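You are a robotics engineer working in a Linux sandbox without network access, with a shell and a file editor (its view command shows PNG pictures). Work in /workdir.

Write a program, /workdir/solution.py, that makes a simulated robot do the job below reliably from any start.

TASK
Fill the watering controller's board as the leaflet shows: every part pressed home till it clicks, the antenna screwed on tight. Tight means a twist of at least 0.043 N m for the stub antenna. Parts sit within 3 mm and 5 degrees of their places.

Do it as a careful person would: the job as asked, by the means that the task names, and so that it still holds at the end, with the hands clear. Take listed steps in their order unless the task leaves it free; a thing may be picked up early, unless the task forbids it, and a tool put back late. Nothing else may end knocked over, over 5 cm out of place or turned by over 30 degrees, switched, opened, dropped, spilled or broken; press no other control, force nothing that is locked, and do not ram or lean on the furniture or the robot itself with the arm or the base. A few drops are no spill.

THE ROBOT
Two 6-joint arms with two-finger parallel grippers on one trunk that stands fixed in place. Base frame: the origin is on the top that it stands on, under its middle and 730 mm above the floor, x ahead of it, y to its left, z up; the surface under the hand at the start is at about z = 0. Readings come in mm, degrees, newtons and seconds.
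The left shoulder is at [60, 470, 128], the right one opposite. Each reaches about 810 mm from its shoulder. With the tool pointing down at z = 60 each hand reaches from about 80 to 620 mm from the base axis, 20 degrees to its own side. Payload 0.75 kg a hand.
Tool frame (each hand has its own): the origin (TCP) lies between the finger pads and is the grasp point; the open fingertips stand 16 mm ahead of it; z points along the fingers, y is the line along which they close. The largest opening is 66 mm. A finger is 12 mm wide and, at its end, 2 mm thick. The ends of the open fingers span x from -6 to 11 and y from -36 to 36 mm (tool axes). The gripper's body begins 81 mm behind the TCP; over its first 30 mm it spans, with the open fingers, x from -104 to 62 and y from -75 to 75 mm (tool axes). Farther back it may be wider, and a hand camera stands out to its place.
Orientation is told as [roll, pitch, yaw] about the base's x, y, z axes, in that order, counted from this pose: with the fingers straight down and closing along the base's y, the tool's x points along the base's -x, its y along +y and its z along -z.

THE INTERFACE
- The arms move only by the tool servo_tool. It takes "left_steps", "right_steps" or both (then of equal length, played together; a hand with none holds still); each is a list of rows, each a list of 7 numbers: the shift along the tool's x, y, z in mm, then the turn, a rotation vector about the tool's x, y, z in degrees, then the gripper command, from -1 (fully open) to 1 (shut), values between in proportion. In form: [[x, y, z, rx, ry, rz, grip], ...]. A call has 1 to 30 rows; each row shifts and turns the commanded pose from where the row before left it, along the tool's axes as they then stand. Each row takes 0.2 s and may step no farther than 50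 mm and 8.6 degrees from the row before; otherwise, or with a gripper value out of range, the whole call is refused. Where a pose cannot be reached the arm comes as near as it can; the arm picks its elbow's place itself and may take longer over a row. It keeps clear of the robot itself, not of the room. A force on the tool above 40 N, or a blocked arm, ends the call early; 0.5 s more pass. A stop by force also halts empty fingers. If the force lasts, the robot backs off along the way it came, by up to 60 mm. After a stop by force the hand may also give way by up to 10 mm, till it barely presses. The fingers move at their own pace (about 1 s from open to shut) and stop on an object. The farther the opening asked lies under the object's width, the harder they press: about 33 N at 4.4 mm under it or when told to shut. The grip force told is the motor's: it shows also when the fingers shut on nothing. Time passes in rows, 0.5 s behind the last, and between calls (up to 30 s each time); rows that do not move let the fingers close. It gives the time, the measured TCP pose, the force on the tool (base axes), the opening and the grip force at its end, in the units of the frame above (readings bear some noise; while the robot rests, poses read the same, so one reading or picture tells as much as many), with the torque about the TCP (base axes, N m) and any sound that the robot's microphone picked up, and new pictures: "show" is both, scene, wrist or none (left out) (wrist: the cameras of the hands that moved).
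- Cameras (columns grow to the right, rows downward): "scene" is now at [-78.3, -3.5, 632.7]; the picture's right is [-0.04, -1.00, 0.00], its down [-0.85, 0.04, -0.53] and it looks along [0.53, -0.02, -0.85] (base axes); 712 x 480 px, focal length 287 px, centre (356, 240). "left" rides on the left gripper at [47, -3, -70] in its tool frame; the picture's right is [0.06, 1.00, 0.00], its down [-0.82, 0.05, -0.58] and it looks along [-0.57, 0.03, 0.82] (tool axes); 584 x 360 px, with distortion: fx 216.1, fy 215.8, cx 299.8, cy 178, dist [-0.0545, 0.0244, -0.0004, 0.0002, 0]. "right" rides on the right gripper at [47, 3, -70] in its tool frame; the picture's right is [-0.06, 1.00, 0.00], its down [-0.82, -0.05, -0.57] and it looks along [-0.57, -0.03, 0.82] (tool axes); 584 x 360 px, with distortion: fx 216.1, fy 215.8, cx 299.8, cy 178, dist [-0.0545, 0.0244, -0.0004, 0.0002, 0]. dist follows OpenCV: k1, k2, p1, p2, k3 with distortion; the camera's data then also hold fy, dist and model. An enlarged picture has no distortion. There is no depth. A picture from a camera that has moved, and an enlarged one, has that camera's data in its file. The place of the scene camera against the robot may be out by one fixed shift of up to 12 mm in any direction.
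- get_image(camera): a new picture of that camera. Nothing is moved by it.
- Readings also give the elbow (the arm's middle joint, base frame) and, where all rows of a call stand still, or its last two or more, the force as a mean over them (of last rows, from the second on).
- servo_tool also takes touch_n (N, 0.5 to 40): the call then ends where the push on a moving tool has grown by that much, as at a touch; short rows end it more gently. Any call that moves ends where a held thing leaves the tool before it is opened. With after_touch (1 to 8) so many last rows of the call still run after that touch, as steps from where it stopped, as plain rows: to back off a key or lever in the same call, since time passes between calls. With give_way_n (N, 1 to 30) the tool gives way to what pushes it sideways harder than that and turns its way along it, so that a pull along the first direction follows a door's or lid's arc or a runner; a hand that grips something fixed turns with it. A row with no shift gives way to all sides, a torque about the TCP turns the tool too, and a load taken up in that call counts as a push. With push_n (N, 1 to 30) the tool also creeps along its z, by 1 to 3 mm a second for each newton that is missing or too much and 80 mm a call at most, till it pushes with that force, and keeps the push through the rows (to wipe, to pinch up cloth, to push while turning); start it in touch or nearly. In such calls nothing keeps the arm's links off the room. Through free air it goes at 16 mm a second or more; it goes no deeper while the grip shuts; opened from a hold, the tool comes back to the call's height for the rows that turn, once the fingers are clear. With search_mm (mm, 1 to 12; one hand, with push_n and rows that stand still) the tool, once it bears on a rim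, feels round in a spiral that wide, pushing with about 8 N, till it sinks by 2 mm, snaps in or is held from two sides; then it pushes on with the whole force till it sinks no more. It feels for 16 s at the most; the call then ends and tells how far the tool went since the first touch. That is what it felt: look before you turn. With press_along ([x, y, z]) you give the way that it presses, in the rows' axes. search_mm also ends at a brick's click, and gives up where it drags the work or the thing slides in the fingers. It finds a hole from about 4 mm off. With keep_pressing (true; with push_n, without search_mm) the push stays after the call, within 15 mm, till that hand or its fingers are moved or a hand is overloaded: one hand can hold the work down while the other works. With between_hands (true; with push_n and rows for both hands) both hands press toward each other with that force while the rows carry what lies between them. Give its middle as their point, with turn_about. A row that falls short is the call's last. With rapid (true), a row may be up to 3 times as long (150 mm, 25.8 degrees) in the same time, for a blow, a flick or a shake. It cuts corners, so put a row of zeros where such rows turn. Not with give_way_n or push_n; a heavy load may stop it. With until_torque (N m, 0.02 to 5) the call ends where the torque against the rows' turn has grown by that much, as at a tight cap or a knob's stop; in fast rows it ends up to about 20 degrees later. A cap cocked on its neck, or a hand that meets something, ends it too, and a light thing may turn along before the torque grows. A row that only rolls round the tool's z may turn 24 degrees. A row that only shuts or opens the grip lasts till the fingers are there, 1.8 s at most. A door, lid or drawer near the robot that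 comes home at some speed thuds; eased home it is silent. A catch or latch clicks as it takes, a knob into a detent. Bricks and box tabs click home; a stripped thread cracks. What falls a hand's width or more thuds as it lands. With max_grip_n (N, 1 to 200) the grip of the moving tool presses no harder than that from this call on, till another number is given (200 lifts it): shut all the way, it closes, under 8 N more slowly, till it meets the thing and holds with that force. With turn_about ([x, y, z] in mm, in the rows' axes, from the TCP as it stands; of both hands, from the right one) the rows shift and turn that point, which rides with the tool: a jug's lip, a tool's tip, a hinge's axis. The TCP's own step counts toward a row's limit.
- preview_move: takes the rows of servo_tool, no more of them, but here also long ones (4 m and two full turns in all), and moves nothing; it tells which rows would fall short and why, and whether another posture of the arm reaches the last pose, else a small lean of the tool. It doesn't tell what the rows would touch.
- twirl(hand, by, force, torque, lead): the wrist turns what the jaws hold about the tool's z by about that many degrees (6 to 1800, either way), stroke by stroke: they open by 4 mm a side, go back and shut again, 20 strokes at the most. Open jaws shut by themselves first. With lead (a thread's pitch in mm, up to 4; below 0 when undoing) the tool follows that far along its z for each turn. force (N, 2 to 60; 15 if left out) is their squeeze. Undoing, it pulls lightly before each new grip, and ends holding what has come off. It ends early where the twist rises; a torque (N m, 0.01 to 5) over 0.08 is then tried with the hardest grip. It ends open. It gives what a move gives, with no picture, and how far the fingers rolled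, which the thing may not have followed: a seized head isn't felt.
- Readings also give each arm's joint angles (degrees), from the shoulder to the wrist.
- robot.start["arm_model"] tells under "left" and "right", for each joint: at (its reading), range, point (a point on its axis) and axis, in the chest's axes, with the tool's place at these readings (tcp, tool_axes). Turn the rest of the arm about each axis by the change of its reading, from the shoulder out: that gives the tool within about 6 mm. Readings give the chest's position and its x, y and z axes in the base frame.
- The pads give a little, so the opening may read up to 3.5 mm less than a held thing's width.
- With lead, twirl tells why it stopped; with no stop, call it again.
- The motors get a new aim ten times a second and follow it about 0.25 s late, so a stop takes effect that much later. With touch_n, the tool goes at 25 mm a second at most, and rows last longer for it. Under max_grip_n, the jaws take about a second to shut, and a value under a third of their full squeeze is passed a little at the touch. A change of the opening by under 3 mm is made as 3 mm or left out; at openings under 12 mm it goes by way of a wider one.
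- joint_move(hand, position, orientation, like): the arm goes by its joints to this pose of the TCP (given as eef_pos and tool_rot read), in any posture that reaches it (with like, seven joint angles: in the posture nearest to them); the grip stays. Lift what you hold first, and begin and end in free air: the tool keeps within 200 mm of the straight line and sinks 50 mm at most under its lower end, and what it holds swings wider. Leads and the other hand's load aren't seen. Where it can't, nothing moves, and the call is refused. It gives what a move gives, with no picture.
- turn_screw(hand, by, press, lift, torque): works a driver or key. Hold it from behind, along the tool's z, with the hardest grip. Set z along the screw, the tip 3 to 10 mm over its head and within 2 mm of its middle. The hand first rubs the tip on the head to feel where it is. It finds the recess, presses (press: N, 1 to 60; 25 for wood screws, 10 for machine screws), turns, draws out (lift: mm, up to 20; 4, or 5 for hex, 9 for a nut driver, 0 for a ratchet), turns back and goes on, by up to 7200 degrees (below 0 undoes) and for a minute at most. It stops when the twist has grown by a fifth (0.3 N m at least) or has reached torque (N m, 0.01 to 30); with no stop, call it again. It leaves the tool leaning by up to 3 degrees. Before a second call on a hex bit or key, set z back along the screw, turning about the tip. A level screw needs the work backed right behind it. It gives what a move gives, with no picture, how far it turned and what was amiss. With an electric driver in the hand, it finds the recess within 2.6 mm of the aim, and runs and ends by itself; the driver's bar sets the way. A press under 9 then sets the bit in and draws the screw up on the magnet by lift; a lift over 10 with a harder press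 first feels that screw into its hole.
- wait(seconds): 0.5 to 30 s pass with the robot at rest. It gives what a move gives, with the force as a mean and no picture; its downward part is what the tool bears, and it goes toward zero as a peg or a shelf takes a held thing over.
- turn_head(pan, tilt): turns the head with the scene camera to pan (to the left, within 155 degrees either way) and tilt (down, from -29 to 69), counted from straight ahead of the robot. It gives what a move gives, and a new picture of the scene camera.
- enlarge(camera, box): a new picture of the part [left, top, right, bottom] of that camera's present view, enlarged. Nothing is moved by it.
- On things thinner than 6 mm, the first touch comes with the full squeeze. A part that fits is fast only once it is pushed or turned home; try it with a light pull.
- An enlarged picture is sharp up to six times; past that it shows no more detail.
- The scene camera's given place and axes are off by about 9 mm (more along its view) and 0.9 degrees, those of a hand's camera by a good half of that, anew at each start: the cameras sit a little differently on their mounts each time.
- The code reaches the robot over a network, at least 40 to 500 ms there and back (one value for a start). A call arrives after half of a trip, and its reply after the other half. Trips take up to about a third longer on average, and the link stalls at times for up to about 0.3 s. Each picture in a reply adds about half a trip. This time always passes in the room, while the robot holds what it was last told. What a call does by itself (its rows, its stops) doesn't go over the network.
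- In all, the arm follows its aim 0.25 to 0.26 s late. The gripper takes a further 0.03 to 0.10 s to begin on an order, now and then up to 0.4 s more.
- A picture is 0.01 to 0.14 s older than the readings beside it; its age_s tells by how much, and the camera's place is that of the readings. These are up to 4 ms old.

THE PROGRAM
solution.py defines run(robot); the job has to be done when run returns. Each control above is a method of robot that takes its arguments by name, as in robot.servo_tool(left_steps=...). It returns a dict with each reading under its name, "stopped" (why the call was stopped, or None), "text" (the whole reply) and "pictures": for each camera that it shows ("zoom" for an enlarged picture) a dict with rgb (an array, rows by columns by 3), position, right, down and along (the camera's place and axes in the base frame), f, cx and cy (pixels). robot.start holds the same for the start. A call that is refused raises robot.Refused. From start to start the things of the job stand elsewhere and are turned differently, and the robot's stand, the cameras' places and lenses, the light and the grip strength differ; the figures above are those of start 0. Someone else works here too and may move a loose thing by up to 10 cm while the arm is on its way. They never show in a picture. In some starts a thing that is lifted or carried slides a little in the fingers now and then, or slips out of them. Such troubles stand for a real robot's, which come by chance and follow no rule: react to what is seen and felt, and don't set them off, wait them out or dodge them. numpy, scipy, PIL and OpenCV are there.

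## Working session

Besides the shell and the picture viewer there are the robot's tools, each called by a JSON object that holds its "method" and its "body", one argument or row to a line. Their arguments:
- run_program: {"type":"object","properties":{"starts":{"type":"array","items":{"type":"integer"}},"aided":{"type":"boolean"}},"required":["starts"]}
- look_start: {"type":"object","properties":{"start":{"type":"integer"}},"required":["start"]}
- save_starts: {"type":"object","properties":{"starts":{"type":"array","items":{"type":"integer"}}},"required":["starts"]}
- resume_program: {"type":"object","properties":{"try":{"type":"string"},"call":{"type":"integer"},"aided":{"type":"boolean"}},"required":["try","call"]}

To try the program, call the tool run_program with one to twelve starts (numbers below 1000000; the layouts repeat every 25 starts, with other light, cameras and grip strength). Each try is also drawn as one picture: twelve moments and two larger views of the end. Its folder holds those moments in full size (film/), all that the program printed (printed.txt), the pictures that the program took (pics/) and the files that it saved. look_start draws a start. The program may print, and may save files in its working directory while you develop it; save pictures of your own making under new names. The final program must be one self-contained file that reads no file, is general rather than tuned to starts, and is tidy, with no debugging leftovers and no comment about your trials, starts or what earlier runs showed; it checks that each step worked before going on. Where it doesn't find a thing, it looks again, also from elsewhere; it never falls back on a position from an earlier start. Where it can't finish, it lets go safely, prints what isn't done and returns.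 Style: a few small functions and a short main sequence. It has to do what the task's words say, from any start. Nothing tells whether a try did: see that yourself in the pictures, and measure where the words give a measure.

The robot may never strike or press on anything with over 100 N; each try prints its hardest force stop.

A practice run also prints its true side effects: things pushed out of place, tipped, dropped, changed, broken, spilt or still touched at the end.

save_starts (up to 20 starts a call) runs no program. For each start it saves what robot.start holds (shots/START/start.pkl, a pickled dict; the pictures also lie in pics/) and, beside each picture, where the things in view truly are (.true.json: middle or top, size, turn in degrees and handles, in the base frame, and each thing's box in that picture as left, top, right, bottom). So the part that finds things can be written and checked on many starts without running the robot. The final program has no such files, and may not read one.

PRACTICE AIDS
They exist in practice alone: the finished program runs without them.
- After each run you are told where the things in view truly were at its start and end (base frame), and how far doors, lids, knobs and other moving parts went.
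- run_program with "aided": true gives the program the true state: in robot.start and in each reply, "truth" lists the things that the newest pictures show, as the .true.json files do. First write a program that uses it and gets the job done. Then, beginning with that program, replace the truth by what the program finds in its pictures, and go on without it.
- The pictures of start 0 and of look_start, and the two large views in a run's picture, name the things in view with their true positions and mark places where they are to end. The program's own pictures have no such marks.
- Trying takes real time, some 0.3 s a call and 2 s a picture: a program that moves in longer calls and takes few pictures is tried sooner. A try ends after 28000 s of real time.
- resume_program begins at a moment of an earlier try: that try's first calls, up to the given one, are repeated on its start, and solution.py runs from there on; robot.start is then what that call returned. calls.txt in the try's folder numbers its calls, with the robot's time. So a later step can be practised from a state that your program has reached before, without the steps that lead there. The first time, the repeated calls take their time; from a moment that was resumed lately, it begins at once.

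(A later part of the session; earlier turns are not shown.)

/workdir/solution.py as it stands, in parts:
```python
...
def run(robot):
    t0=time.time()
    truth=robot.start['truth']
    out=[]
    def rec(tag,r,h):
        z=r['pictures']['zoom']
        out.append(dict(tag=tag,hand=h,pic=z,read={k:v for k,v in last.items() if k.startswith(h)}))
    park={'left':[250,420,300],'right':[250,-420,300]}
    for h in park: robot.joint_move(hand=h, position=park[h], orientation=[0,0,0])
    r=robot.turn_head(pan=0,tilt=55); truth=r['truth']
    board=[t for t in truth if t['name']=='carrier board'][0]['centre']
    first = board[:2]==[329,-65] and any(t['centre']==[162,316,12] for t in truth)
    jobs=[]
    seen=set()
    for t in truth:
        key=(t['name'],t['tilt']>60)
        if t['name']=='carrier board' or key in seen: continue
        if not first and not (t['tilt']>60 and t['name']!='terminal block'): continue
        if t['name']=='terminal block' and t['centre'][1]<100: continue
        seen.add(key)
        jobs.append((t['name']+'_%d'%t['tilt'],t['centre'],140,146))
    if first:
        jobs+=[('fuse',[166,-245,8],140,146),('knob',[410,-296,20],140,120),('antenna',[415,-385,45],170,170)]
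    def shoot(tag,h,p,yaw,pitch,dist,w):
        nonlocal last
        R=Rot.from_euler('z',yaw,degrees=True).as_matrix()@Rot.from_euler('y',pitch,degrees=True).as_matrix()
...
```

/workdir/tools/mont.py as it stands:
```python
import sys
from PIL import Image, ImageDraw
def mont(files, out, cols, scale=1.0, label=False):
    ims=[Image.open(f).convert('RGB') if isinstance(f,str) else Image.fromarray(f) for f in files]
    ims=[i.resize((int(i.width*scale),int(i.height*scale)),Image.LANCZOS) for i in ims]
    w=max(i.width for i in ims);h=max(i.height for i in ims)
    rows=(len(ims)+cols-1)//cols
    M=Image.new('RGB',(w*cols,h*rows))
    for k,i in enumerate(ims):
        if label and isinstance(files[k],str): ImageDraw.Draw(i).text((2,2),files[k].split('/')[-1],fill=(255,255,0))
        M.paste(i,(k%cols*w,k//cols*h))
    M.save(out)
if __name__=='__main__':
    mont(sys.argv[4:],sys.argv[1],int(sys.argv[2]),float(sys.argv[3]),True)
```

View /workdir/tmp/a.png

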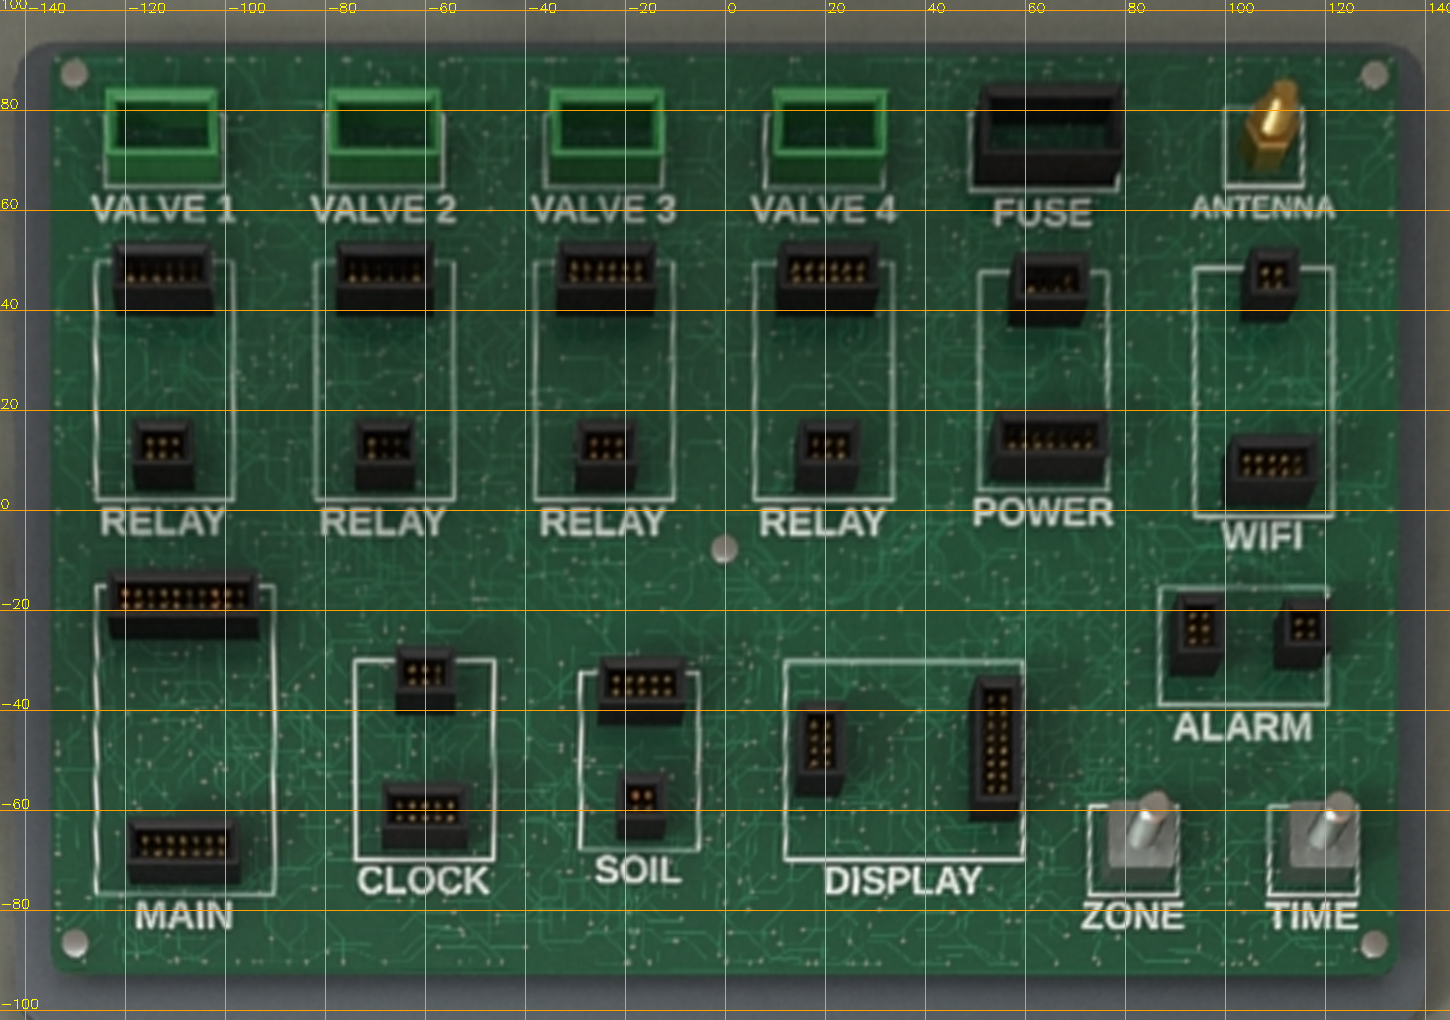

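```bash
mkdir -p /workdir/src; cd /workdir/src; cat > a_geom.py <<'EOF'
"""Fill the watering controller's board in the leaflet's order.

Every thing is described by a few convex solids. Pictures are fitted to these shapes,
which gives each pose against the camera; grips and moves are planned on the same
shapes. Lengths are in mm, poses are 4 x 4 matrices, and a_b is the pose of b in a.
"""
import itertools
from dataclasses import dataclass, field

import cv2
import numpy as np
from numpy.linalg import inv, norm
from scipy.spatial import ConvexHull
from scipy.spatial.transform import Rotation


# ---------------------------------------------------------------- poses

def pose(at=(0, 0, 0), turn=np.eye(3)):
    T = np.eye(4)
    T[:3, :3], T[:3, 3] = turn, at
    return T


def rot(vector):
    """Rotation matrix of a rotation vector in degrees."""
    return cv2.Rodrigues(np.radians(np.array(vector, float)))[0]


def rotvec(R):
    return Rotation.from_matrix(R[:3, :3]).as_rotvec(degrees=True)


def apply(T, points):
    return np.asarray(points, float) @ T[:3, :3].T + T[:3, 3]


def shifted(T, by):
    return pose(T[:3, 3] + by, T[:3, :3])


def apart(A, B):
    """Distance and angle between two poses."""
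    return norm(A[:3, 3] - B[:3, 3]), norm(rotvec(A[:3, :3] @ B[:3, :3].T))


def unit(v):
    return v / np.maximum(norm(v, axis=-1, keepdims=True), 1e-9)


def turn_onto(a, b):
    """The smallest rotation that takes direction a to direction b."""
    axis = np.cross(a, b)
    angle = np.degrees(np.arctan2(norm(axis), np.dot(a, b)))
    return rot(angle * (unit(axis) if norm(axis) > 1e-6 else np.array([1.0, 0, 0])))


def sigmoid(x):
    return 0.5 + 0.5 * np.tanh(0.5 * x)


# ---------------------------------------------------------------- solids

class Solid:
    """The convex hull of some corners, in one colour. Marks along its edges serve the fits."""

    def __init__(self, corners, colour, marked=True):
        self.corners, self.colour, self.marked = np.array(corners, float), colour, marked
        hull = ConvexHull(self.corners)
        self.planes, face = np.unique(hull.equations.round(5) + 0.0, axis=0, return_inverse=True)
        edges = [(*np.delete(hull.simplices[i], k), face[i], face[j])
                 for i, near in enumerate(hull.neighbors) for k, j in enumerate(near)
                 if i < j and face[i] != face[j]]
        self.ends, sides = np.array(edges)[:, :2], np.array(edges)[:, 2:]
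        self.sides = self.planes[sides, :3]
        self.middle = (self.corners.min(0) + self.corners.max(0)) / 2
        self.radius = norm(self.corners - self.middle, axis=1).max()

    def moved(self, T):
        other = object.__new__(Solid)
        other.__dict__.update(self.__dict__)
        normals = self.planes[:, :3] @ T[:3, :3].T
        other.planes = np.c_[normals, self.planes[:, 3] - normals @ T[:3, 3]]
        other.corners, other.middle = apply(T, self.corners), apply(T, self.middle)
        other.sides = self.sides @ T[:3, :3].T
        return other

    def marks(self, spacing):
        """Points along the edges: the edge of each and the share of the way along it."""
        length = norm(self.corners[self.ends[:, 1]] - self.corners[self.ends[:, 0]], axis=1)
        count = np.maximum(np.round(length / spacing).astype(int), 1)
        edge = np.repeat(np.arange(len(count)), count)
        return edge, (np.arange(count.sum()) - (np.cumsum(count) - count)[edge] + 0.5) / count[edge]

    def along(self, edge, share):
        a, b = self.corners[self.ends[edge, 0]], self.corners[self.ends[edge, 1]]
        return a + (b - a) * share[:, None], b - a

    def distance(self, points):
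        """Signed distance of points from the solid (a lower bound near its corners)."""
        return (points @ self.planes[:, :3].T + self.planes[:, 3]).max(-1)


def prism(outline, z0, z1, colour, marked=True):
    return Solid([(x, y, z) for z in (z0, z1) for x, y in outline], colour, marked)


def box(x, y, width, depth, z0, z1, colour, corner=0.0, marked=True):
    """A box around (x, y); its upright edges may be rounded with the radius `corner`."""
    outline = []
    for k, (sx, sy) in enumerate(((1, 1), (-1, 1), (-1, -1), (1, -1))):
        for angle in np.radians(90 * k + np.array([0, 30, 60, 90] if corner else [0])):
            outline.append((x + sx * (width / 2 - corner) + corner * np.cos(angle),
                            y + sy * (depth / 2 - corner) + corner * np.sin(angle)))
    return prism(outline, z0, z1, colour, marked)


def disc(x, y, across, z0, z1, colour, marked=True):
    angles = np.radians(np.arange(0, 360, 15))
    radius = across / 2 * 1.005
    return prism(np.c_[x + radius * np.cos(angles), y + radius * np.sin(angles)], z0, z1, colour, marked)


def moved(solids, T):
    return [s.moved(T) for s in solids]


def cast(solids, eye, rays):
    """For unit rays from the eye: the solid that each meets first (or -1) and how far off."""
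    first, depth = np.full(len(rays), -1), np.full(len(rays), np.inf)
    for k, s in enumerate(solids):
        to = s.middle - eye
        near = np.flatnonzero(rays @ to > np.sqrt(max(to @ to - s.radius ** 2, 0)) - 1e-6)
        if len(near):
            slope = s.planes[:, :3] @ rays[near].T + 1e-12
            reach = -(s.planes[:, :3] @ eye + s.planes[:, 3])[:, None] / slope
            enter = np.where(slope < 0, reach, 0).max(0)
            hit = (enter < np.where(slope > 0, reach, np.inf).min(0)) & (enter < depth[near])
            first[near[hit]], depth[near[hit]] = k, enter[hit]
    return first, depth
EOF
cat > c_vision.py <<'EOF'


# ---------------------------------------------------------------- pictures

class View:
    """A picture without distortion, its colours balanced so that the bench is a grey of 1."""

    def __init__(self, picture, grey):
        self.f, self.centre = picture['f'], np.array([picture['cx'] - 0.5, picture['cy'] - 0.5])
        self.read = pose(picture['position'], Rotation.from_matrix(
            np.c_[picture['right'], picture['down'], picture['along']]).as_matrix())
        self.rgb = picture['rgb'].astype(np.float32) / np.float32(grey)
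        self.size = np.array(self.rgb.shape[1::-1])
        self.tones = tones(cv2.GaussianBlur(self.rgb, (0, 0), 0.7))

    def pixels(self, points):
        points = np.asarray(points, float)
        return self.centre + self.f * points[..., :2] / np.maximum(points[..., 2:], 1)

    def rays(self, pixels):
        flat = (np.asarray(pixels, float) - self.centre) / self.f
        return unit(np.concatenate([flat, np.ones_like(flat[..., :1])], -1))

    def shows(self, pixels, margin=0):
        return ((pixels >= margin) & (pixels <= self.size - 1 - margin)).all(-1)

    def sample(self, pixels):
        return cv2.remap(self.tones, np.float32(pixels), None, cv2.INTER_LINEAR,
                         borderMode=cv2.BORDER_REPLICATE)


def tones(rgb):
    """Two chroma values and the logarithm of the brightness."""
    r, g, b = np.moveaxis(np.float32(rgb), -1, 0)
    level = (r + g + b) / 3 + 0.12
    return np.stack([(r - g) / level, (r + g - 2 * b) / (np.float32(1.732) * level), np.log(level / 1.12)], -1)


def bench_grey(rgb):
    """The colour of the plain surfaces in a picture."""
    pixels = np.float32(rgb[::3, ::3]).reshape(-1, 3) + 1
    level = pixels.mean(1)
    plain = (np.ptp(pixels, axis=1) < 0.4 * level) & (level > np.percentile(level, 35))
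    return np.median(pixels[plain], axis=0)


def likeness(tone, colour):
    """How well these tones suit a surface of that colour, from 0 to 1, in shade or glare."""
    strength, light = np.hypot(tone[..., 0], tone[..., 1]), tone[..., 2]
    if colour in GREYS:
        low, high, tinge = GREYS[colour]
        return sigmoid((light - low) / 0.1) * sigmoid((high - light) / 0.1) * sigmoid((tinge - strength) / 0.05)
    hue, weakest, spread = HUES[colour]
    off = (np.degrees(np.arctan2(tone[..., 1], tone[..., 0])) - hue + 180) % 360 - 180
    return sigmoid((strength - weakest) / (0.2 * weakest)) * np.exp(-0.5 * (off / spread) ** 4)


# ---------------------------------------------------------------- fitting shapes to edges

@dataclass
class Edges:
    """Marks on a shape's visible edges, and the evidence for an edge on a line across each."""
    points: np.ndarray
    pixels: np.ndarray
    normals: np.ndarray
    evidence: np.ndarray
    weight: np.ndarray
    source: np.ndarray


def visible_marks(view, solids, cam_thing, hiding, spacing):
    """Marks on the edges that the camera sees, with the solids on their inner and outer side."""
    eye, found = inv(cam_thing)[:3, 3], []
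    for k, s in enumerate(solids):
        middle = apply(cam_thing, s.middle)
        if s.marked and view.shows(view.pixels(middle), -1.5 * view.f * s.radius / max(middle[2], 1)):
            gap = spacing * norm(middle) / view.f
            edge, share = s.marks(gap)
            points, way = s.along(edge, share)
            facing = (s.sides[edge] * (eye - points)[:, None]).sum(2) > 0
            sharp = (s.sides[edge].prod(1).sum(1) < 0.5) & (s.colour != 'line')
            keep = facing.any(1) & (sharp | ~facing.all(1))
            found.append(np.c_[points, way, s.sides[edge].sum(1), np.minimum(norm(way, axis=1) / gap, 1),
                               np.full(len(edge), k), edge, share][keep])
    found = np.vstack(found) if found else np.zeros((0, 13))
    found = found[view.shows(view.pixels(apply(cam_thing, found[:, :3])), 3)]
    points, way = found[:, :3], unit(found[:, 3:6])
    sight = unit(points - eye)
    out = unit(np.cross(sight, way))
    out *= np.where((out * found[:, 6:9]).sum(1) < 0, -1, 1)[:, None]
    far = norm(points - eye, axis=1)
    everything = solids + moved(hiding, inv(cam_thing))
    aside = out * 1.5 / view.f
    first, depth = cast(everything, eye, np.vstack([sight, unit(sight - aside), unit(sight + aside)]))
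    first, depth = first.reshape(3, -1), depth.reshape(3, -1)
    keep = (depth[0] > far - 0.15) & (first[1:] < len(solids)).all(0)
    return found[keep], out[keep], first[1, keep], first[2, keep]


def find_edges(view, solids, cam_thing, hiding, reach, spacing):
    found, out, inner, outer = visible_marks(view, solids, cam_thing, hiding, spacing)
    if len(found) < 8:
        return None
    points = found[:, :3]
    pixels = view.pixels(apply(cam_thing, points))
    tangents = unit(view.pixels(apply(cam_thing, points + 0.1 * unit(found[:, 3:6]))) - pixels)
    normals = tangents[:, ::-1] * [1, -1]
    outward = view.pixels(apply(cam_thing, points + 0.1 * out)) - pixels
    normals *= np.where((normals * outward).sum(1) < 0, -1, 1)[:, None]
    line = pixels[:, None] + np.arange(-reach - 3, reach + 4)[None, :, None] * normals[:, None]
    tone = sum(view.sample(line + side * tangents[:, None]) for side in (-1.5, 0, 1.5)) / 3

    def across(values, offset):
        return values[:, 3 + offset:values.shape[1] - 3 + offset]

    def suits(solid_index, offset):
        result = np.zeros((len(points), 2 * reach + 1))
        for colour in set(colours[solid_index]) - {None, 'line'}:
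            rows = colours[solid_index] == colour
            result[rows] = likeness(across(tone, offset)[rows], colour)
        return result

    colours = np.array([s.colour for s in solids] + [None])
    step = norm((across(tone, 1) - across(tone, -1)) * [0.6, 0.6, 1], axis=2)
    inside, outside = suits(inner, -3), np.where(outer[:, None] < 0, 1 - 0.7 * suits(inner, 3), suits(outer, 3))
    crease = colours[inner] == colours[outer]
    evidence = step / (step + 0.08) * (0.25 + 0.75 * inside) * (0.4 + 0.6 * outside)
    printed = colours[found[:, 10].astype(int)] == 'line'
    light = tone[..., 2]
    ridge = np.maximum(across(light, 0) - np.maximum(across(light, -3), across(light, 3)), 0)
    evidence[printed] = (ridge / (ridge + 0.25))[printed]
    sharpness = np.where(printed[:, None], across(light, 0), step)
    peak = (sharpness >= np.roll(sharpness, 1, 1)) & (sharpness > np.roll(sharpness, -1, 1))
    before, after = np.roll(sharpness, 1, 1), np.roll(sharpness, -1, 1)
    exact = np.arange(-reach, reach + 1) + np.clip(
        0.5 * (before - after) / np.minimum(before - 2 * sharpness + after, -1e-6), -0.5, 0.5)
    peak[:, [0, -1]] = False
    weight = found[:, 9] * np.where(crease & ~printed, 0.35, 1)
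    return Edges(points, pixels, normals, np.stack([evidence * peak * view.shows(across(line, 0)), exact]),
                 weight, found[:, 10:])


def match_edges(view, edges, cam_thing, blur):
    """For each mark the likeliest edge: the miss in pixels, its trust, and the miss's slopes."""
    points = apply(cam_thing, edges.points)
    offset = ((view.pixels(points) - edges.pixels) * edges.normals).sum(1)
    miss = edges.evidence[1] - offset[:, None]
    trust = edges.evidence[0] ** 2 * np.exp(-0.5 * (miss / blur) ** 2)
    rows, best = np.arange(len(points)), trust.argmax(1)
    pull = np.c_[edges.normals, -(edges.normals * points[:, :2]).sum(1) / points[:, 2]] * view.f / points[:, 2:]
    slopes = np.c_[pull, np.radians(np.cross(points - cam_thing[:3, 3], pull))]
    return miss[rows, best], trust[rows, best] / (trust[rows, best] + 0.04), slopes


@dataclass
class Fit:
    pose: np.ndarray
    score: float = 0.0
    marks: float = 0.0
    spread: np.ndarray = field(default_factory=lambda: np.full(6, np.inf))


def fit(view, solids, guess, reach=10, doubt=(20, 20), hiding=(), spacing=7):
    """Refine a pose in the camera's frame. `doubt` is the guess's uncertainty in mm and degrees."""
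    T, hiding = guess, list(hiding)
    prior = np.diag(np.repeat(1 / np.square(doubt), 3))
    for reach in [r for r in (reach, reach // 2) if r > 4] + [4, 3]:
        edges = find_edges(view, solids, T, hiding, reach, spacing)
        if edges is None:
            return Fit(guess)
        for blur in np.maximum(reach * np.array([0.6, 0.45, 0.35, 0.25]), 0.8):
            miss, trust, slopes = match_edges(view, edges, T, blur)
            weight = trust * edges.weight / (1 + (miss / blur) ** 2) / blur ** 2 * 0.25
            normal = slopes.T @ (slopes * weight[:, None]) + prior
            strayed = np.r_[T[:3, 3] - guess[:3, 3], rotvec(T @ inv(guess))]
            step = np.linalg.solve(normal, slopes.T @ (weight * miss) - prior @ strayed)
            T = pose(T[:3, 3] + step[:3], rot(step[3:]) @ T[:3, :3])
    trust = match_edges(view, edges, T, 0.8)[1]
    return Fit(T, np.average(trust, weights=edges.weight), edges.weight.sum(), np.sqrt(np.diag(inv(normal))))


# ---------------------------------------------------------------- searching

class Patch:
    """A coarse cut-out of a view, against which a shape is tried in many poses."""

    def __init__(self, view, point, radius, grain=1.0):
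        self.view, self.step = view, max(grain * view.f / point[2], 1.0)
        ticks = np.arange(-int(radius / grain), int(radius / grain) + 1) * self.step
        self.grid = view.pixels(point) + np.stack(np.meshgrid(ticks, ticks), -1)
        soft = tones(cv2.GaussianBlur(view.rgb, (0, 0), 0.4 * self.step))
        self.tones = cv2.remap(soft, np.float32(self.grid), None, cv2.INTER_LINEAR, borderMode=cv2.BORDER_REPLICATE)
        self.known = np.float32(view.shows(self.grid))
        self.votes = {}

    def hide(self, solids):
        first = cast(solids, np.zeros(3), self.view.rays(self.grid).reshape(-1, 3))[0]
        self.known *= first.reshape(self.known.shape) < 0

    def vote(self, colour):
        if colour not in self.votes:
            like = likeness(self.tones, colour)
            common = np.average(like, weights=self.known + 1e-6)
            self.votes[colour] = np.float32(np.log((0.9 * like + 0.1) / (0.9 * max(common, 0.2) + 0.1)) * self.known)
        return self.votes[colour]

    def best_place(self, solids, cam_thing):
        """Slide the shape over the patch: the best score, and the pose carried to that place."""
        view = self.view
        corners = view.pixels(apply(cam_thing, np.vstack([s.corners for s in solids])))
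        low = np.clip((corners.min(0) - self.grid[0, 0]) / self.step, 0, len(self.grid) - 2).astype(int)
        high = np.clip((corners.max(0) - self.grid[0, 0]) / self.step + 2, low + 1, len(self.grid)).astype(int)
        pixels = self.grid[low[1]:high[1], low[0]:high[0]]
        thing_cam = inv(cam_thing)
        first = cast(solids, thing_cam[:3, 3], view.rays(pixels).reshape(-1, 3) @ thing_cam[:3, :3].T)[0]
        drawn = np.array([s.colour for s in solids] + [''])[first].reshape(pixels.shape[:2])
        total = sum(cv2.matchTemplate(self.vote(c), np.float32(drawn == c), cv2.TM_CCORR)
                    for c in {s.colour for s in solids})
        _, score, _, place = cv2.minMaxLoc(total)
        centre = view.pixels(cam_thing[:3, 3])
        swing = turn_onto(view.rays(centre), view.rays(centre + (place - low) * self.step))
        return score, pose(turn=swing) @ cam_thing
EOF
cat > /workdir/tools/dev.py <<'EOF'
import sys, glob, pickle, json, time
import numpy as np, cv2
np.set_printoptions(precision=2, suppress=True, linewidth=170)
def load(g, upto='z'):
    for f in sorted(glob.glob('/workdir/src/[a-z]_*.py')):
        if f.split('/')[-1][0]<=upto: exec(compile(open(f).read(), f, 'exec'), g)
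def draw(g, view, rgb, solids, T, hiding=(), col=(0,255,255), img=None):
    im=np.ascontiguousarray(rgb.copy()) if img is None else img
    e=g['find_edges'](view,solids,T,list(hiding),3,4)
    if e is not None:
        tr=g['match_edges'](view,e,T,.8)[1]
        for p,t in zip(e.pixels,tr):
            cv2.circle(im,(int(p[0]*16),int(p[1]*16)),12,col if t>.5 else (255,0,0),-1,cv2.LINE_AA,4)
    return im
EOF
cd /workdir; cat > tmp/t1.py <<'EOF'
import sys; sys.path.insert(0,'tools')
from dev import *
GREYS={};HUES={}
load(globals())
for n,c in dict(red=(160,35,40),cube=(45,60,150),term=(70,160,80),purple=(85,50,115),can=(185,170,160),clock=(60,80,185),soil=(160,152,152),scube=(60,115,185),dot=(180,135,70),power=(200,160,35),caps=(55,50,105),wifi=(55,55,58),wcan=(215,195,170),teal=(25,145,135),screen=(50,65,90),alarm=(200,110,50),fuse=(215,95,145),knob=(140,140,138),pcb=(45,100,68),black=(30,28,28),base=(100,100,112),wood=(165,120,80),table=(175,172,168)).items():
    t=tones(np.array(c)/np.array([128,123,113.])); print(n,'hue %.0f str %.2f light %.2f'%(np.degrees(np.arctan2(t[1],t[0])),np.hypot(*t[:2]),t[2]))
D=pickle.load(open('runs/007_start0/data.pkl','rb'))['out']
print({k:v for k,v in D[0]['pic'].items() if k!='rgb'})
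EOF
python3 tmp/t1.py
```

```text
red hue 26 str 1.44 light -0.40
cube hue -97 str 1.25 light -0.28
term hue 162 str 0.82 light -0.14
purple hue -65 str 0.75 light -0.32
can hue -2 str 0.04 light 0.31
clock hue -98 str 1.21 light -0.08
soil hue -83 str 0.09 light 0.22
scube hue -113 str 1.04 light 0.01
dot hue 67 str 0.68 light 0.04
power hue 79 str 1.12 light 0.05
caps hue -88 str 0.83 light -0.46
wifi hue -101 str 0.15 light -0.65
wcan hue 57 str 0.10 light 0.42
teal hue -149 str 1.17 light -0.14
screen hue -110 str 0.60 light -0.48
alarm hue 54 str 1.04 light -0.03
fuse hue -4 str 0.67 light 0.20
knob hue -110 str 0.10 light 0.13
pcb hue -177 str 0.65 light -0.46
black hue -71 str 0.06 light -1.14
base hue -98 str 0.23 light -0.13
wood hue 57 str 0.52 light -0.01
table hue -105 str 0.08 light 0.32
{'position': array([367.4, 226.3, 131.6]), 'right': array([ 0.99, -0.12, -0.04]), 'down': array([-0.02, -0.43,  0.9 ]), 'along': array([-0.12, -0.9 , -0.43]), 'f': 838.2, 'cx': 291.3, 'cy': 503.1, 'age_s': 0.025}
```

```bash
cd /workdir; cat > tmp/cal_models.py <<'EOF'
import sys; sys.path.insert(0,'tools')
from dev import *
from mont import mont
load(globals())
GREYS={'black':(-9,-.55,.55),'dark':(-9,-.2,.4),'light':(-.25,9,.3),'any':(-9,9,9)}
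HUES={'red':(24,.5,18),'blue':(-98,.45,25),'green':(165,.4,22),'purple':(-65,.3,22),'yellow':(79,.5,14),'teal':(-149,.45,18),'orange':(54,.65,13),'pink':(-2,.3,20),'pcb':(180,.25,30)}
def B(*p,c,r=0,free='xywdh'): return dict(k='b',p=list(map(float,p)),c=c,r=r,free=free)
def Dc(*p,c,free='xywh'): return dict(k='d',p=[p[0],p[1],p[2],0,p[3],p[4]],c=c,free=free)
def pcb(w,d,c): return B(0,0,w,d,7.4,9,c=c,r=1.5,free='l')
def plug(x,y,w,d): return B(x,y,w,d,0,7.4,c='black',free='')
M={
'relay':[pcb(26,46,'red'),B(0,17,15.2,5.1,0,7.4,c='black',free='ywdl'),B(0,-17,7.6,5.1,0,7.4,c='black',free='ywdl'),B(0,3,15,19,9,24,c='blue')],
'main':[pcb(34,60,'purple'),plug(0,24,25.4,5.1),plug(0,-24,17.8,5.1),B(0,5,20,22,9,18,c='light',r=1.2),B(0,26,9,7,9,12,c='light',r=1.2)],
'clock':[pcb(26,38,'blue'),B(0,13,7.6,5.1,0,7.4,c='black',free='yl'),B(0,-13,12.7,5.1,0,7.4,c='black',free='yl'),Dc(0,3,23,9,16,c='black'),Dc(0,3,20,16,18,c='any')],
'soil':[pcb(22,34,'light'),plug(0,11,12.7,5.1),plug(0,-11,5.1,5.1),B(0,5,10,10,9,19,c='blue'),B(0,-5,5,5,9,10.5,c='black')],
'power':[pcb(24,42,'yellow'),plug(0,15,10.2,5.1),plug(0,-15,17.8,5.1),B(0,2,16,16,9,23,c='black'),Dc(-5,16,7,9,20,c='blue'),Dc(5,16,7,9,20,c='blue')],
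'wifi':[pcb(26,48,'dark'),B(0,18,5.1,5.1,0,7.4,c='black',free='yl'),B(0,-18,12.7,5.1,0,7.4,c='black',free='yl'),B(0,2,16,22,9,18,c='light',r=1.2)],
'display':[pcb(46,38,'teal'),plug(-17,0,5.1,12.7),plug(17,0,5.1,22.9),B(0,2,40,28,9,17,c='dark'),B(0,2,35,23,17,17.1,c='blue',free='xywd')],
'alarm':[pcb(32,22,'orange'),plug(-10,0,5.1,7.6),plug(10,0,5.1,5.1),Dc(0,2,14,9,19.5,c='dark')],
'terminal':[B(0,0,20,12,8,21,c='green',r=.8,free='dl'),B(0,0,18,10,0,8,c='green',free='wdl')]+[B(x,-6,3.6,.1,10.5,14.1,c='dark',free='xwlh') for x in (-5.8,0,5.8)],
'fuse':[B(0,0,26,13,9,22,c='pink',r=1,free='dl'),B(0,0,24,11,0,9,c='pink',free='wdl')],
}
def mk(d,p=None):
    p=p if p is not None else d['p']
    return box(*p,d['c'],d['r']) if d['k']=='b' else disc(p[0],p[1],p[2],p[4],p[5],d['c'])
def calibrate(model,views,poses,iters=6,hid=None):
    for it in range(iters):
        solids=[mk(d) for d in model]
        idx=[(k,'xywdlh'.index(ch)) for k,d in enumerate(model) for ch in d['free']]
        n=len(idx); H=np.eye(n)*.3; g=np.zeros(n); sc=[]
        for i,v in enumerate(views):
            h=hid[i] if hid else []
            f=fit(v,solids,poses[i],reach=6,spacing=4,hiding=h); poses[i]=T=f.pose; sc.append(f.score)
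            blur=max(4-it,1)
            e=find_edges(v,solids,T,h,max(8-it,3),4)
            if e is None or f.score<.2: continue
            miss,tr,J=match_edges(v,e,T,blur)
            w=tr*e.weight/(1+(miss/blur)**2)
            Jp=np.zeros((len(miss),n))
            for j,(k,a) in enumerate(idx):
                rows=e.source[:,0]==k
                if not rows.any(): continue
                p=list(model[k]['p']); p[a]+=.01
                s2=object.__new__(Solid); s2.ends=solids[k].ends; s2.corners=mk(model[k],p).corners
                d=(s2.along(e.source[rows,1].astype(int),e.source[rows,2])[0]-e.points[rows])/.01
                Jp[rows,j]=((d@T[:3,:3].T)*J[rows,:3]).sum(1)
            A=J.T@(J*w[:,None])+np.eye(6)*1e-3; C=J.T@(Jp*w[:,None])
            H+=Jp.T@(Jp*w[:,None])-C.T@inv(A)@C; g+=Jp.T@(w*miss)-C.T@inv(A)@(J.T@(w*miss))
        st=np.linalg.solve(H,g)
        for j,(k,a) in enumerate(idx): model[k]['p'][a]+=st[j]
    return np.array(sc),np.sqrt(np.diag(inv(H)))
def ups(n):
    i=np.arange(n)+.5; z=1-2*i/n; a=i*2.39996
    return np.c_[np.sqrt(1-z*z)*np.cos(a),np.sqrt(1-z*z)*np.sin(a),z]
if __name__=='__main__':
    names={'valve relay':'relay','main controller':'main','timer board':'clock','soil sensor board':'soil','power module':'power','wireless board':'wifi','display module':'display','alarm buzzer':'alarm','terminal block':'terminal','fuse':'fuse'}
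    sets={}
    for run in ('0','12','23'):
        P=pickle.load(open(f'runs/007_start{run}/data.pkl','rb'))
        for d in P['out']:
            nm=names.get(d['tag'].split('_')[0])
            if nm: sets.setdefault((nm,run,d['tag']),[]).append(d)
    ims=[]; allp={}
    for nm in sys.argv[1:] or M:
        solids=[mk(d) for d in M[nm]]; views=[];poses=[];rgbs=[]
        for (n2,run,tag),ds in sets.items():
            if n2!=nm: continue
            vs=[View(d['pic'],bench_grey(d['pic']['rgb'])) for d in ds]
            tilt=float(tag.split('_')[1]) if '_' in tag else 90
            def place(v,R): 
                p=v.rays(v.size/2)*140
                return pose(p-R@[0,0,10],R)
            v=vs[2]; pa=Patch(v,v.rays(v.size/2)*140,48)
            az=[0] if tilt in(0,180) else ([0] if tilt==90 else range(0,360,45))
            cands=[]
            for a in az:
                for yaw in range(0,360,10):
                    R=v.read[:3,:3].T@rot([0,0,yaw])@rot([-tilt,0,0])@rot([0,0,a])
                    cands.append(pa.best_place(solids,place(v,R)))
            cands.sort(key=lambda c:-c[0])
            fs=[fit(v,solids,c[1],reach=20) for c in cands[:8]]
            best=max(fs,key=lambda f:f.score*pa.best_place(solids,f.pose)[0])
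            Rw=v.read[:3,:3]@best.pose[:3,:3]
            for v,d in zip(vs,ds):
                pa=Patch(v,v.rays(v.size/2)*140,48)
                fs=[]
                for dz in (-5,0,5):
                    c=pa.best_place(solids,place(v,v.read[:3,:3].T@rot([0,0,dz])@Rw))
                    fs.append(fit(v,solids,c[1],reach=16))
                views.append(v);poses.append(max(fs,key=lambda f:f.score).pose);rgbs.append(d['pic']['rgb'])
        sc,sd=calibrate(M[nm],views,poses)
        print(nm,sc)
        for d in M[nm]:
            if d['free']: print('   ',d['k'],np.array(d['p']),d['c'])
        solids=[mk(d) for d in M[nm]]
        for i in np.argsort(sc)[[0,-1]]: ims.append(draw(globals(),views[i],rgbs[i],solids,poses[i])[:,112:472])
        allp[nm]=poses
    mont(ims,'tmp/a.png',5,.85)
    pickle.dump((M,allp),open('tmp/cal.pkl','wb'))
EOF
time python3 tmp/cal_models.py
```

```text
relay [0.86 0.82 0.84 0.89 0.83 0.85 0.88 0.86 0.87 0.9  0.89 0.93]
    b [ 0.    0.   26.   46.    7.36  9.  ] red
    b [ 0.   17.52 15.56  5.18 -0.62  7.4 ] black
    b [  0.   -17.55   7.94   5.13  -0.65   7.4 ] black
    b [ 0.02  2.01 15.49 18.96  9.   22.98] blue
main [0.77 0.83 0.81 0.84 0.75 0.58]
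    b [ 0.   0.  34.  60.   7.3  9. ] purple
    b [-0.    4.02 20.16 22.15  9.   17.02] light
    b [-0.   25.02  9.15  7.65  9.   12.22] light
clock [0.7  0.75 0.84 0.83 0.85 0.67]
    b [ 0.    0.   26.   38.    7.25  9.  ] blue
    b [ 0.   13.36  7.6   5.1  -0.71  7.4 ] black
    b [  0.   -13.26  12.7    5.1   -1.     7.4 ] black
    d [-0.    3.94 22.81  0.    9.   14.44] black
    d [ 0.02  3.95 20.07  0.   16.   16.81] any
soil [0.76 0.78 0.81 0.82 0.75 0.8  0.34 0.08 0.34 0.05 0.21 0.16]
    b [ 0.    0.   22.   34.    7.27  9.  ] light
    b [ 0.01  5.99  9.96  9.97  9.   17.9 ] blue
    b [ 0.03 -5.43  4.92  4.97  9.   10.17] black
power [0.81 0.85 0.8  0.8  0.83 0.82]
    b [ 0.    0.   24.   42.    7.25  9.  ] yellow
    b [ 0.03  1.03 15.91 15.93  9.   21.93] black
    d [-5.01 14.96  7.    0.    9.   18.67] blue
    d [ 4.99 14.98  6.92  0.    9.   18.71] blue
wifi [0.25 0.27 0.31 0.23 0.22 0.2  0.48 0.58 0.51 0.39 0.49 0.29]
    b [ 0.    0.   26.   48.    7.55  9.  ] dark
    b [ 0.   18.1   5.1   5.1   0.17  7.4 ] black
    b [  0.   -17.89  12.7    5.1   -0.23   7.4 ] black
    b [-0.06  1.96 16.1  22.02  9.   17.68] light
display [0.58 0.68 0.46 0.53 0.34 0.35]
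    b [ 0.    0.   46.   38.    7.24  9.  ] teal
    b [-0.07  2.   40.06 28.    9.   17.13] dark
    b [ 0.22  1.97 35.74 22.59 17.   17.1 ] blue
alarm [0.89 0.83 0.89 0.85 0.88 0.8 ]
    b [ 0.   0.  32.  22.   7.3  9. ] orange
    d [-0.03  2.5  14.79  0.    9.   17.72] dark
terminal [0.86 0.89 0.82 0.85 0.88]
    b [ 0.    0.   20.   11.81  7.87 21.  ] green
    b [ 0.    0.   18.04  9.16 -0.15  8.  ] green
    b [-6.06 -6.    3.52  0.1  10.59 14.45] dark
    b [-0.04 -6.    3.52  0.1  10.57 14.43] dark
    b [ 5.98 -6.    3.52  0.1  10.54 14.42] dark
fuse [0.87 0.88 0.75 0.86 0.76 0.78]
    b [ 0.    0.   26.   11.84  9.72 22.  ] pink
    b [ 0.    0.   24.19 10.3   0.83  9.  ] pink
real	0m19.985s
user	0m19.957s
sys	0m0.193s
```

View /workdir/tmp/a.png

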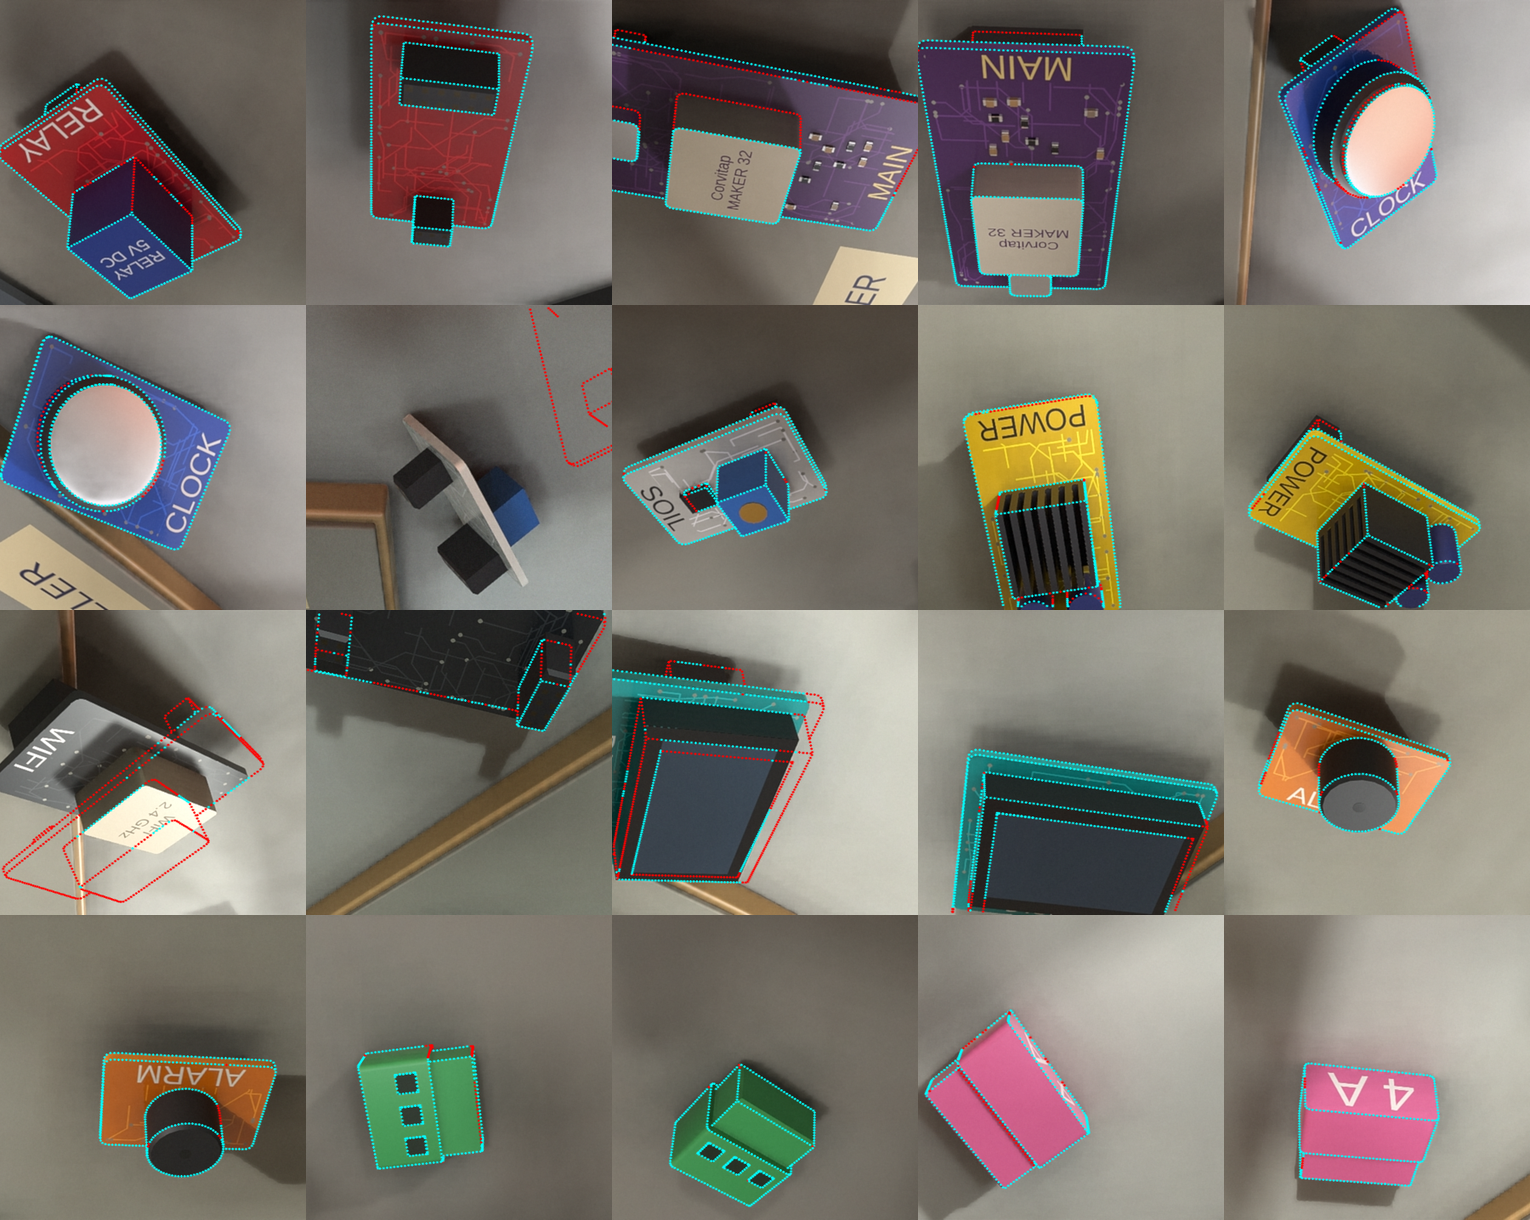

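```bash
cd /workdir; python3 - <<'EOF'
import re
s=open('src/c_vision.py').read()
s=s.replace("""        self.votes = {}
""","""        self.votes = {}
        self.lines = [line * self.known for line in edge_directions(self.tones * np.float32([0.6, 0.6, 1]), 0.1)]
""")
s=s.replace("""        self.known *= first.reshape(self.known.shape) < 0
""","""        self.known *= first.reshape(self.known.shape) < 0
        self.lines = [line * self.known for line in self.lines]
""")
s=s.replace("""self.grid[0, 0]) / self.step, 0, len""","""self.grid[0, 0]) / self.step - 1, 0, len""").replace("/ self.step + 2, low + 1,","/ self.step + 3, low + 2,")
s=s.replace("""        drawn = np.array([s.colour for s in solids] + [''])[first].reshape(pixels.shape[:2])
        total = sum(cv2.matchTemplate(self.vote(c), np.float32(drawn == c), cv2.TM_CCORR)
                    for c in {s.colour for s in solids})
""","""        colours = sorted({s.colour for s in solids})
        drawn = np.array([colours.index(s.colour) for s in solids] + [-1])[first].reshape(pixels.shape[:2])
        areas = np.float32(drawn[..., None] == np.arange(len(colours)))
        layers = [(self.vote(c), areas[..., k]) for k, c in enumerate(colours)]
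        layers += [(3 * seen, line) for seen, line in zip(self.lines, edge_directions(areas, 0.4))]
        total = sum(cv2.matchTemplate(seen, drawing, cv2.TM_CCORR) for seen, drawing in layers)
""")
s=s.replace("""class Patch:""","""def edge_directions(image, faint):
    \"\"\"Cosine and sine of twice each edge's direction; edges under `faint` fade out.\"\"\"
    gx, gy = (np.atleast_3d(cv2.Sobel(image, cv2.CV_32F, *order, scale=0.25)) for order in ((1, 0), (0, 1)))
    xx, yy, xy = (gx * gx).sum(2), (gy * gy).sum(2), (gx * gy).sum(2)
    return (xx - yy) / (xx + yy + faint ** 2), 2 * xy / (xx + yy + faint ** 2)


class Patch:""")
open('src/c_vision.py','w').write(s)
EOF
cat > tmp/cal_board.py <<'EOF'
import sys; sys.path.insert(0,'tmp')
import cal_models as cm
from cal_models import *
out={'r%d'%i:(x,26,28,48) for i,x in enumerate((-112,-68,-24,20))}
out.update({'t%d'%i:(x,72,24,14) for i,x in enumerate((-112,-68,-24,20))})
out.update(fuse=(64,72,30,15),ant=(108,73,16,16),power=(64,26,26,44),wifi=(108,24,28,50),main=(-108,-46,36,62),clock=(-60,-50,28,40),soil=(-17,-50,24,36),disp=(36,-50,48,40),alarm=(104,-27,34,24),k0=(82,-68,18,18),k1=(118,-68,18,18))
model=[B(0,0,270,184,-1.6,0,c='pcb',r=4,free='wd'),B(0,0,286,200,-12,-8,c='any',r=10,free='lh')]
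names=['pcb','base']
def sock(n,x,y,pins,turn=False):
    w,d=pins*2.54+4.5,9.4
    model.append(B(x,y,*((d,w) if turn else (w,d)),0,8,c='black')); names.append(n)
for i,x in enumerate((-112,-68,-24,20)):
    sock('relay',x,43.5,6); sock('relay',x,8.5,3)
    model.append(B(x,72,22.5,13.5,0,8,c='green')); names.append('term')
model.append(B(64,72,28.5,14.5,0,9,c='black')); names.append('fuse')
for n,x,y,p in (('power',64,41.5,4),('power',64,10.5,7),('wifi',108,42.5,2),('wifi',108,5.5,5),('main',-108,-21.5,10),('main',-108,-70.5,7),('clock',-60,-36.5,3),('clock',-60,-63.5,5),('soil',-17,-38.5,5),('soil',-17,-61.5,2)): sock(n,x,y,p)
for n,x,y,p in (('disp',18.5,-50,5),('disp',53.5,-50,9),('alarm',93.5,-27,3),('alarm',114.5,-27,2)): sock(n,x,y,p,True)
for x in (82,118):
    model+= [B(x,-68,13,13,0,6,c='light'),Dc(x,-68,6,6,18,c='light')]; names+=['pot','shaft']
model+=[Dc(108,73,9,0,6,c='orange'),Dc(108,73,6.3,6,14,c='orange')]; names+=['nut','sma']
for n,(x,y,w,d) in out.items():
    fr=n not in('r0','wifi','main','k1')
    for s in (-1,1):
        model+=[B(x+s*w/2,y,.02,d,0,.01,c='line',free='x' if fr else ''),B(x,y+s*d/2,w,.02,0,.01,c='line',free='y' if fr else '')]; names+=[n,n]
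solids=[mk(d) for d in model]
D=[d for d in pickle.load(open('runs/007_start0/data.pkl','rb'))['out'] if d['tag']=='board']
Bd=pose([329,-65,23],rot([0,0,-90]))
views=[];poses=[]
coarse=[s for s in solids if s.colour!='line']
for d in D:
    v=View(d['pic'],[135,130,122]); T0=inv(v.read)@Bd
    c=v.rays(v.size/2)*160
    best=None
    pa=Patch(v,c,110)
    # slide a cut-out of the board
    mid=apply(inv(T0),c); near=[s for s in coarse[2:] if norm((s.middle-mid)[:2])<75]
    fs=[]
    for dz in (-4,0,4):
        T1=pose(turn=rot(unit(c)*dz))@T0
        sc,T=pa.best_place(near,T1)
        fs.append(fit(v,solids,T,reach=20))
    f=max(fs,key=lambda f:f.score)
    views.append(v);poses.append(f.pose)
sc,sd=calibrate(model,views,poses)
print(sc)
for n,d in zip(names,model):
    if d['c']!='line': print(n,np.array(d['p']))
for n in out:
    p=[d['p'] for m,d in zip(names,model) if m==n and d['c']=='line']; print(n,np.array([(p[0][0]+p[2][0])/2,(p[1][1]+p[3][1])/2,p[2][0]-p[0][0],p[3][1]-p[1][1]]),end='; ')
solids=[mk(d) for d in model]
mont([draw(globals(),views[i],D[i]['pic']['rgb'],solids,poses[i]) for i in list(np.argsort(sc)[[0,1]])+[13,20]],'tmp/a.png',2,1)
for d,v,T in zip(D,views,poses):
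    true=Bd@inv(T); print(d['hand'],true[:3,3]-v.read[:3,3],rotvec(true@inv(v.read)))
EOF
time python3 tmp/cal_board.py
```

```text
[0.83 0.8  0.84 0.82 0.82 0.85 0.87 0.82 0.83 0.87 0.85 0.85 0.79 0.85 0.84 0.82 0.85 0.83 0.78 0.84 0.82 0.37 0.79]
pcb [  0.     0.   270.15 184.14  -1.6    0.  ]
base [  0.     0.   286.   200.   -10.69  -7.51]
relay [-111.96   43.56   19.85    9.39    0.      8.24]
relay [-111.91    8.44   12.33    9.26    0.      8.54]
term [-112.09   71.92   22.47   13.37    0.      8.21]
relay [-67.85  43.44  19.77   9.26   0.     8.35]
relay [-67.85   8.44  12.12   9.29   0.     8.37]
term [-68.03  71.85  22.32  13.34   0.     8.35]
relay [-23.88  43.42  19.63   9.26   0.     8.29]
relay [-23.88   8.42  12.08   9.29   0.     8.19]
term [-23.95  71.85  22.33  13.33   0.     8.18]
relay [20.04 43.44 19.65  9.3   0.    8.26]
relay [20.08  8.4  12.09  9.25  0.    8.21]
term [20.03 71.87 22.26 13.34  0.    8.12]
fuse [64.07 71.91 28.07 14.33  0.    9.07]
power [64.01 41.47 14.65  9.36  0.    8.25]
power [63.98 10.45 22.26  9.34  0.    8.17]
wifi [108.06  42.49   9.53   9.32   0.     8.29]
wifi [108.01   5.44  17.24   9.33   0.     8.26]
main [-107.95  -21.54   30.07    9.27    0.      8.23]
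main [-107.93  -70.58   22.47    9.34    0.      8.17]
clock [-59.82 -36.57  12.13   9.27   0.     8.31]
clock [-59.83 -63.56  17.25   9.27   0.     8.32]
soil [-16.86 -38.57  17.14   9.3    0.     8.21]
soil [-16.85 -61.56   9.58   9.3    0.     8.24]
disp [ 18.57 -50.07   9.32  14.6    0.     8.14]
disp [ 53.51 -50.04   9.31  24.79   0.     8.08]
alarm [ 93.52 -27.06   9.28  12.13   0.     8.01]
alarm [114.52 -27.08   9.3    9.58   0.     8.23]
pot [ 81.99 -68.08  13.12  13.03   0.     6.63]
shaft [ 81.93 -68.28   5.67   0.     6.    16.88]
pot [117.98 -67.87  13.04  13.39   0.     6.29]
shaft [117.7  -67.98   5.78   0.     6.    16.2 ]
nut [108.21  72.86   9.48   0.     0.     7.48]
sma [107.71  73.42   6.14   0.     6.    13.37]
r0 [-112.   26.   28.   48.]; r1 [-67.82  25.93  27.57  47.68]; r2 [-23.88  25.91  27.65  47.68]; r3 [20.02 25.91 27.51 47.69]; t0 [-112.01   72.03   23.67   14.57]; t1 [-67.84  72.02  23.61  14.6 ]; t2 [-23.97  72.    23.45  14.62]; t3 [20.03 71.98 23.52 14.57]; fuse [64.03 72.04 29.69 15.71]; ant [108.02  73.08  15.52  15.59]; power [64.01 25.92 25.69 43.73]; wifi [108.  24.  28.  50.]; main [-108.  -46.   36.   62.]; clock [-59.83 -50.06  27.7   39.71]; soil [-16.82 -50.12  23.58  35.63]; disp [ 36.13 -50.06  47.56  39.66]; alarm [103.97 -27.13  33.65  23.63]; k0 [ 82.03 -68.08  17.66  17.6 ]; k1 [118. -68.  18.  18.]; left [-3.84  3.06  2.36] [-0.01 -0.33 -0.16]
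left [ 1.28  8.53 -0.13] [-0.21  0.29 -0.25]
left [-1.54  3.19  3.38] [-0.04  0.42 -0.25]
left [1.43 8.58 0.04] [-0.28  0.23 -0.3 ]
left [-2.18  3.32  3.42] [-0.21  0.2  -0.24]
left [1.62 8.05 1.04] [-0.07  0.33 -0.3 ]
left [-3.11  3.14  1.65] [-0.02 -0.16 -0.21]
left [ 1.7   7.34 -0.04] [ 0.19  0.31 -0.23]
left [-2.44  2.98  2.02] [-0.07 -0.03 -0.31]
left [1.47 7.48 0.37] [ 0.11  0.22 -0.25]
left [1.33 7.27 0.65] [ 0.14  0.16 -0.24]
right [-7.97  6.63  2.  ] [ 2.94 -1.19 -3.03]
right [-8.29  2.21  0.58] [ 3.84  0.41 -2.61]
right [-7.71  5.89  1.59] [ 2.92 -1.5  -2.97]
right [-7.81  1.55  0.44] [ 3.55 -0.09 -2.84]
right [-8.34  5.4   1.22] [ 2.79 -2.07 -2.92]
right [-7.49  0.73  0.69] [ 3.23 -0.4  -3.  ]
right [-8.1   7.18  1.36] [ 2.74 -1.5  -3.11]
right [-8.25  1.78  0.09] [ 3.73 -0.   -2.79]
right [-7.82  6.24  1.27] [ 2.64 -1.83 -3.04]
right [-7.34  0.91  0.39] [ 3.26 -0.39 -3.03]
right [-4.35  3.94  5.27] [ 1.35 -0.72 -3.41]
right [-6.6  -0.2   0.69] [ 2.91 -0.6  -3.14]
real	0m23.144s
user	0m36.266s
sys	0m0.293s
```

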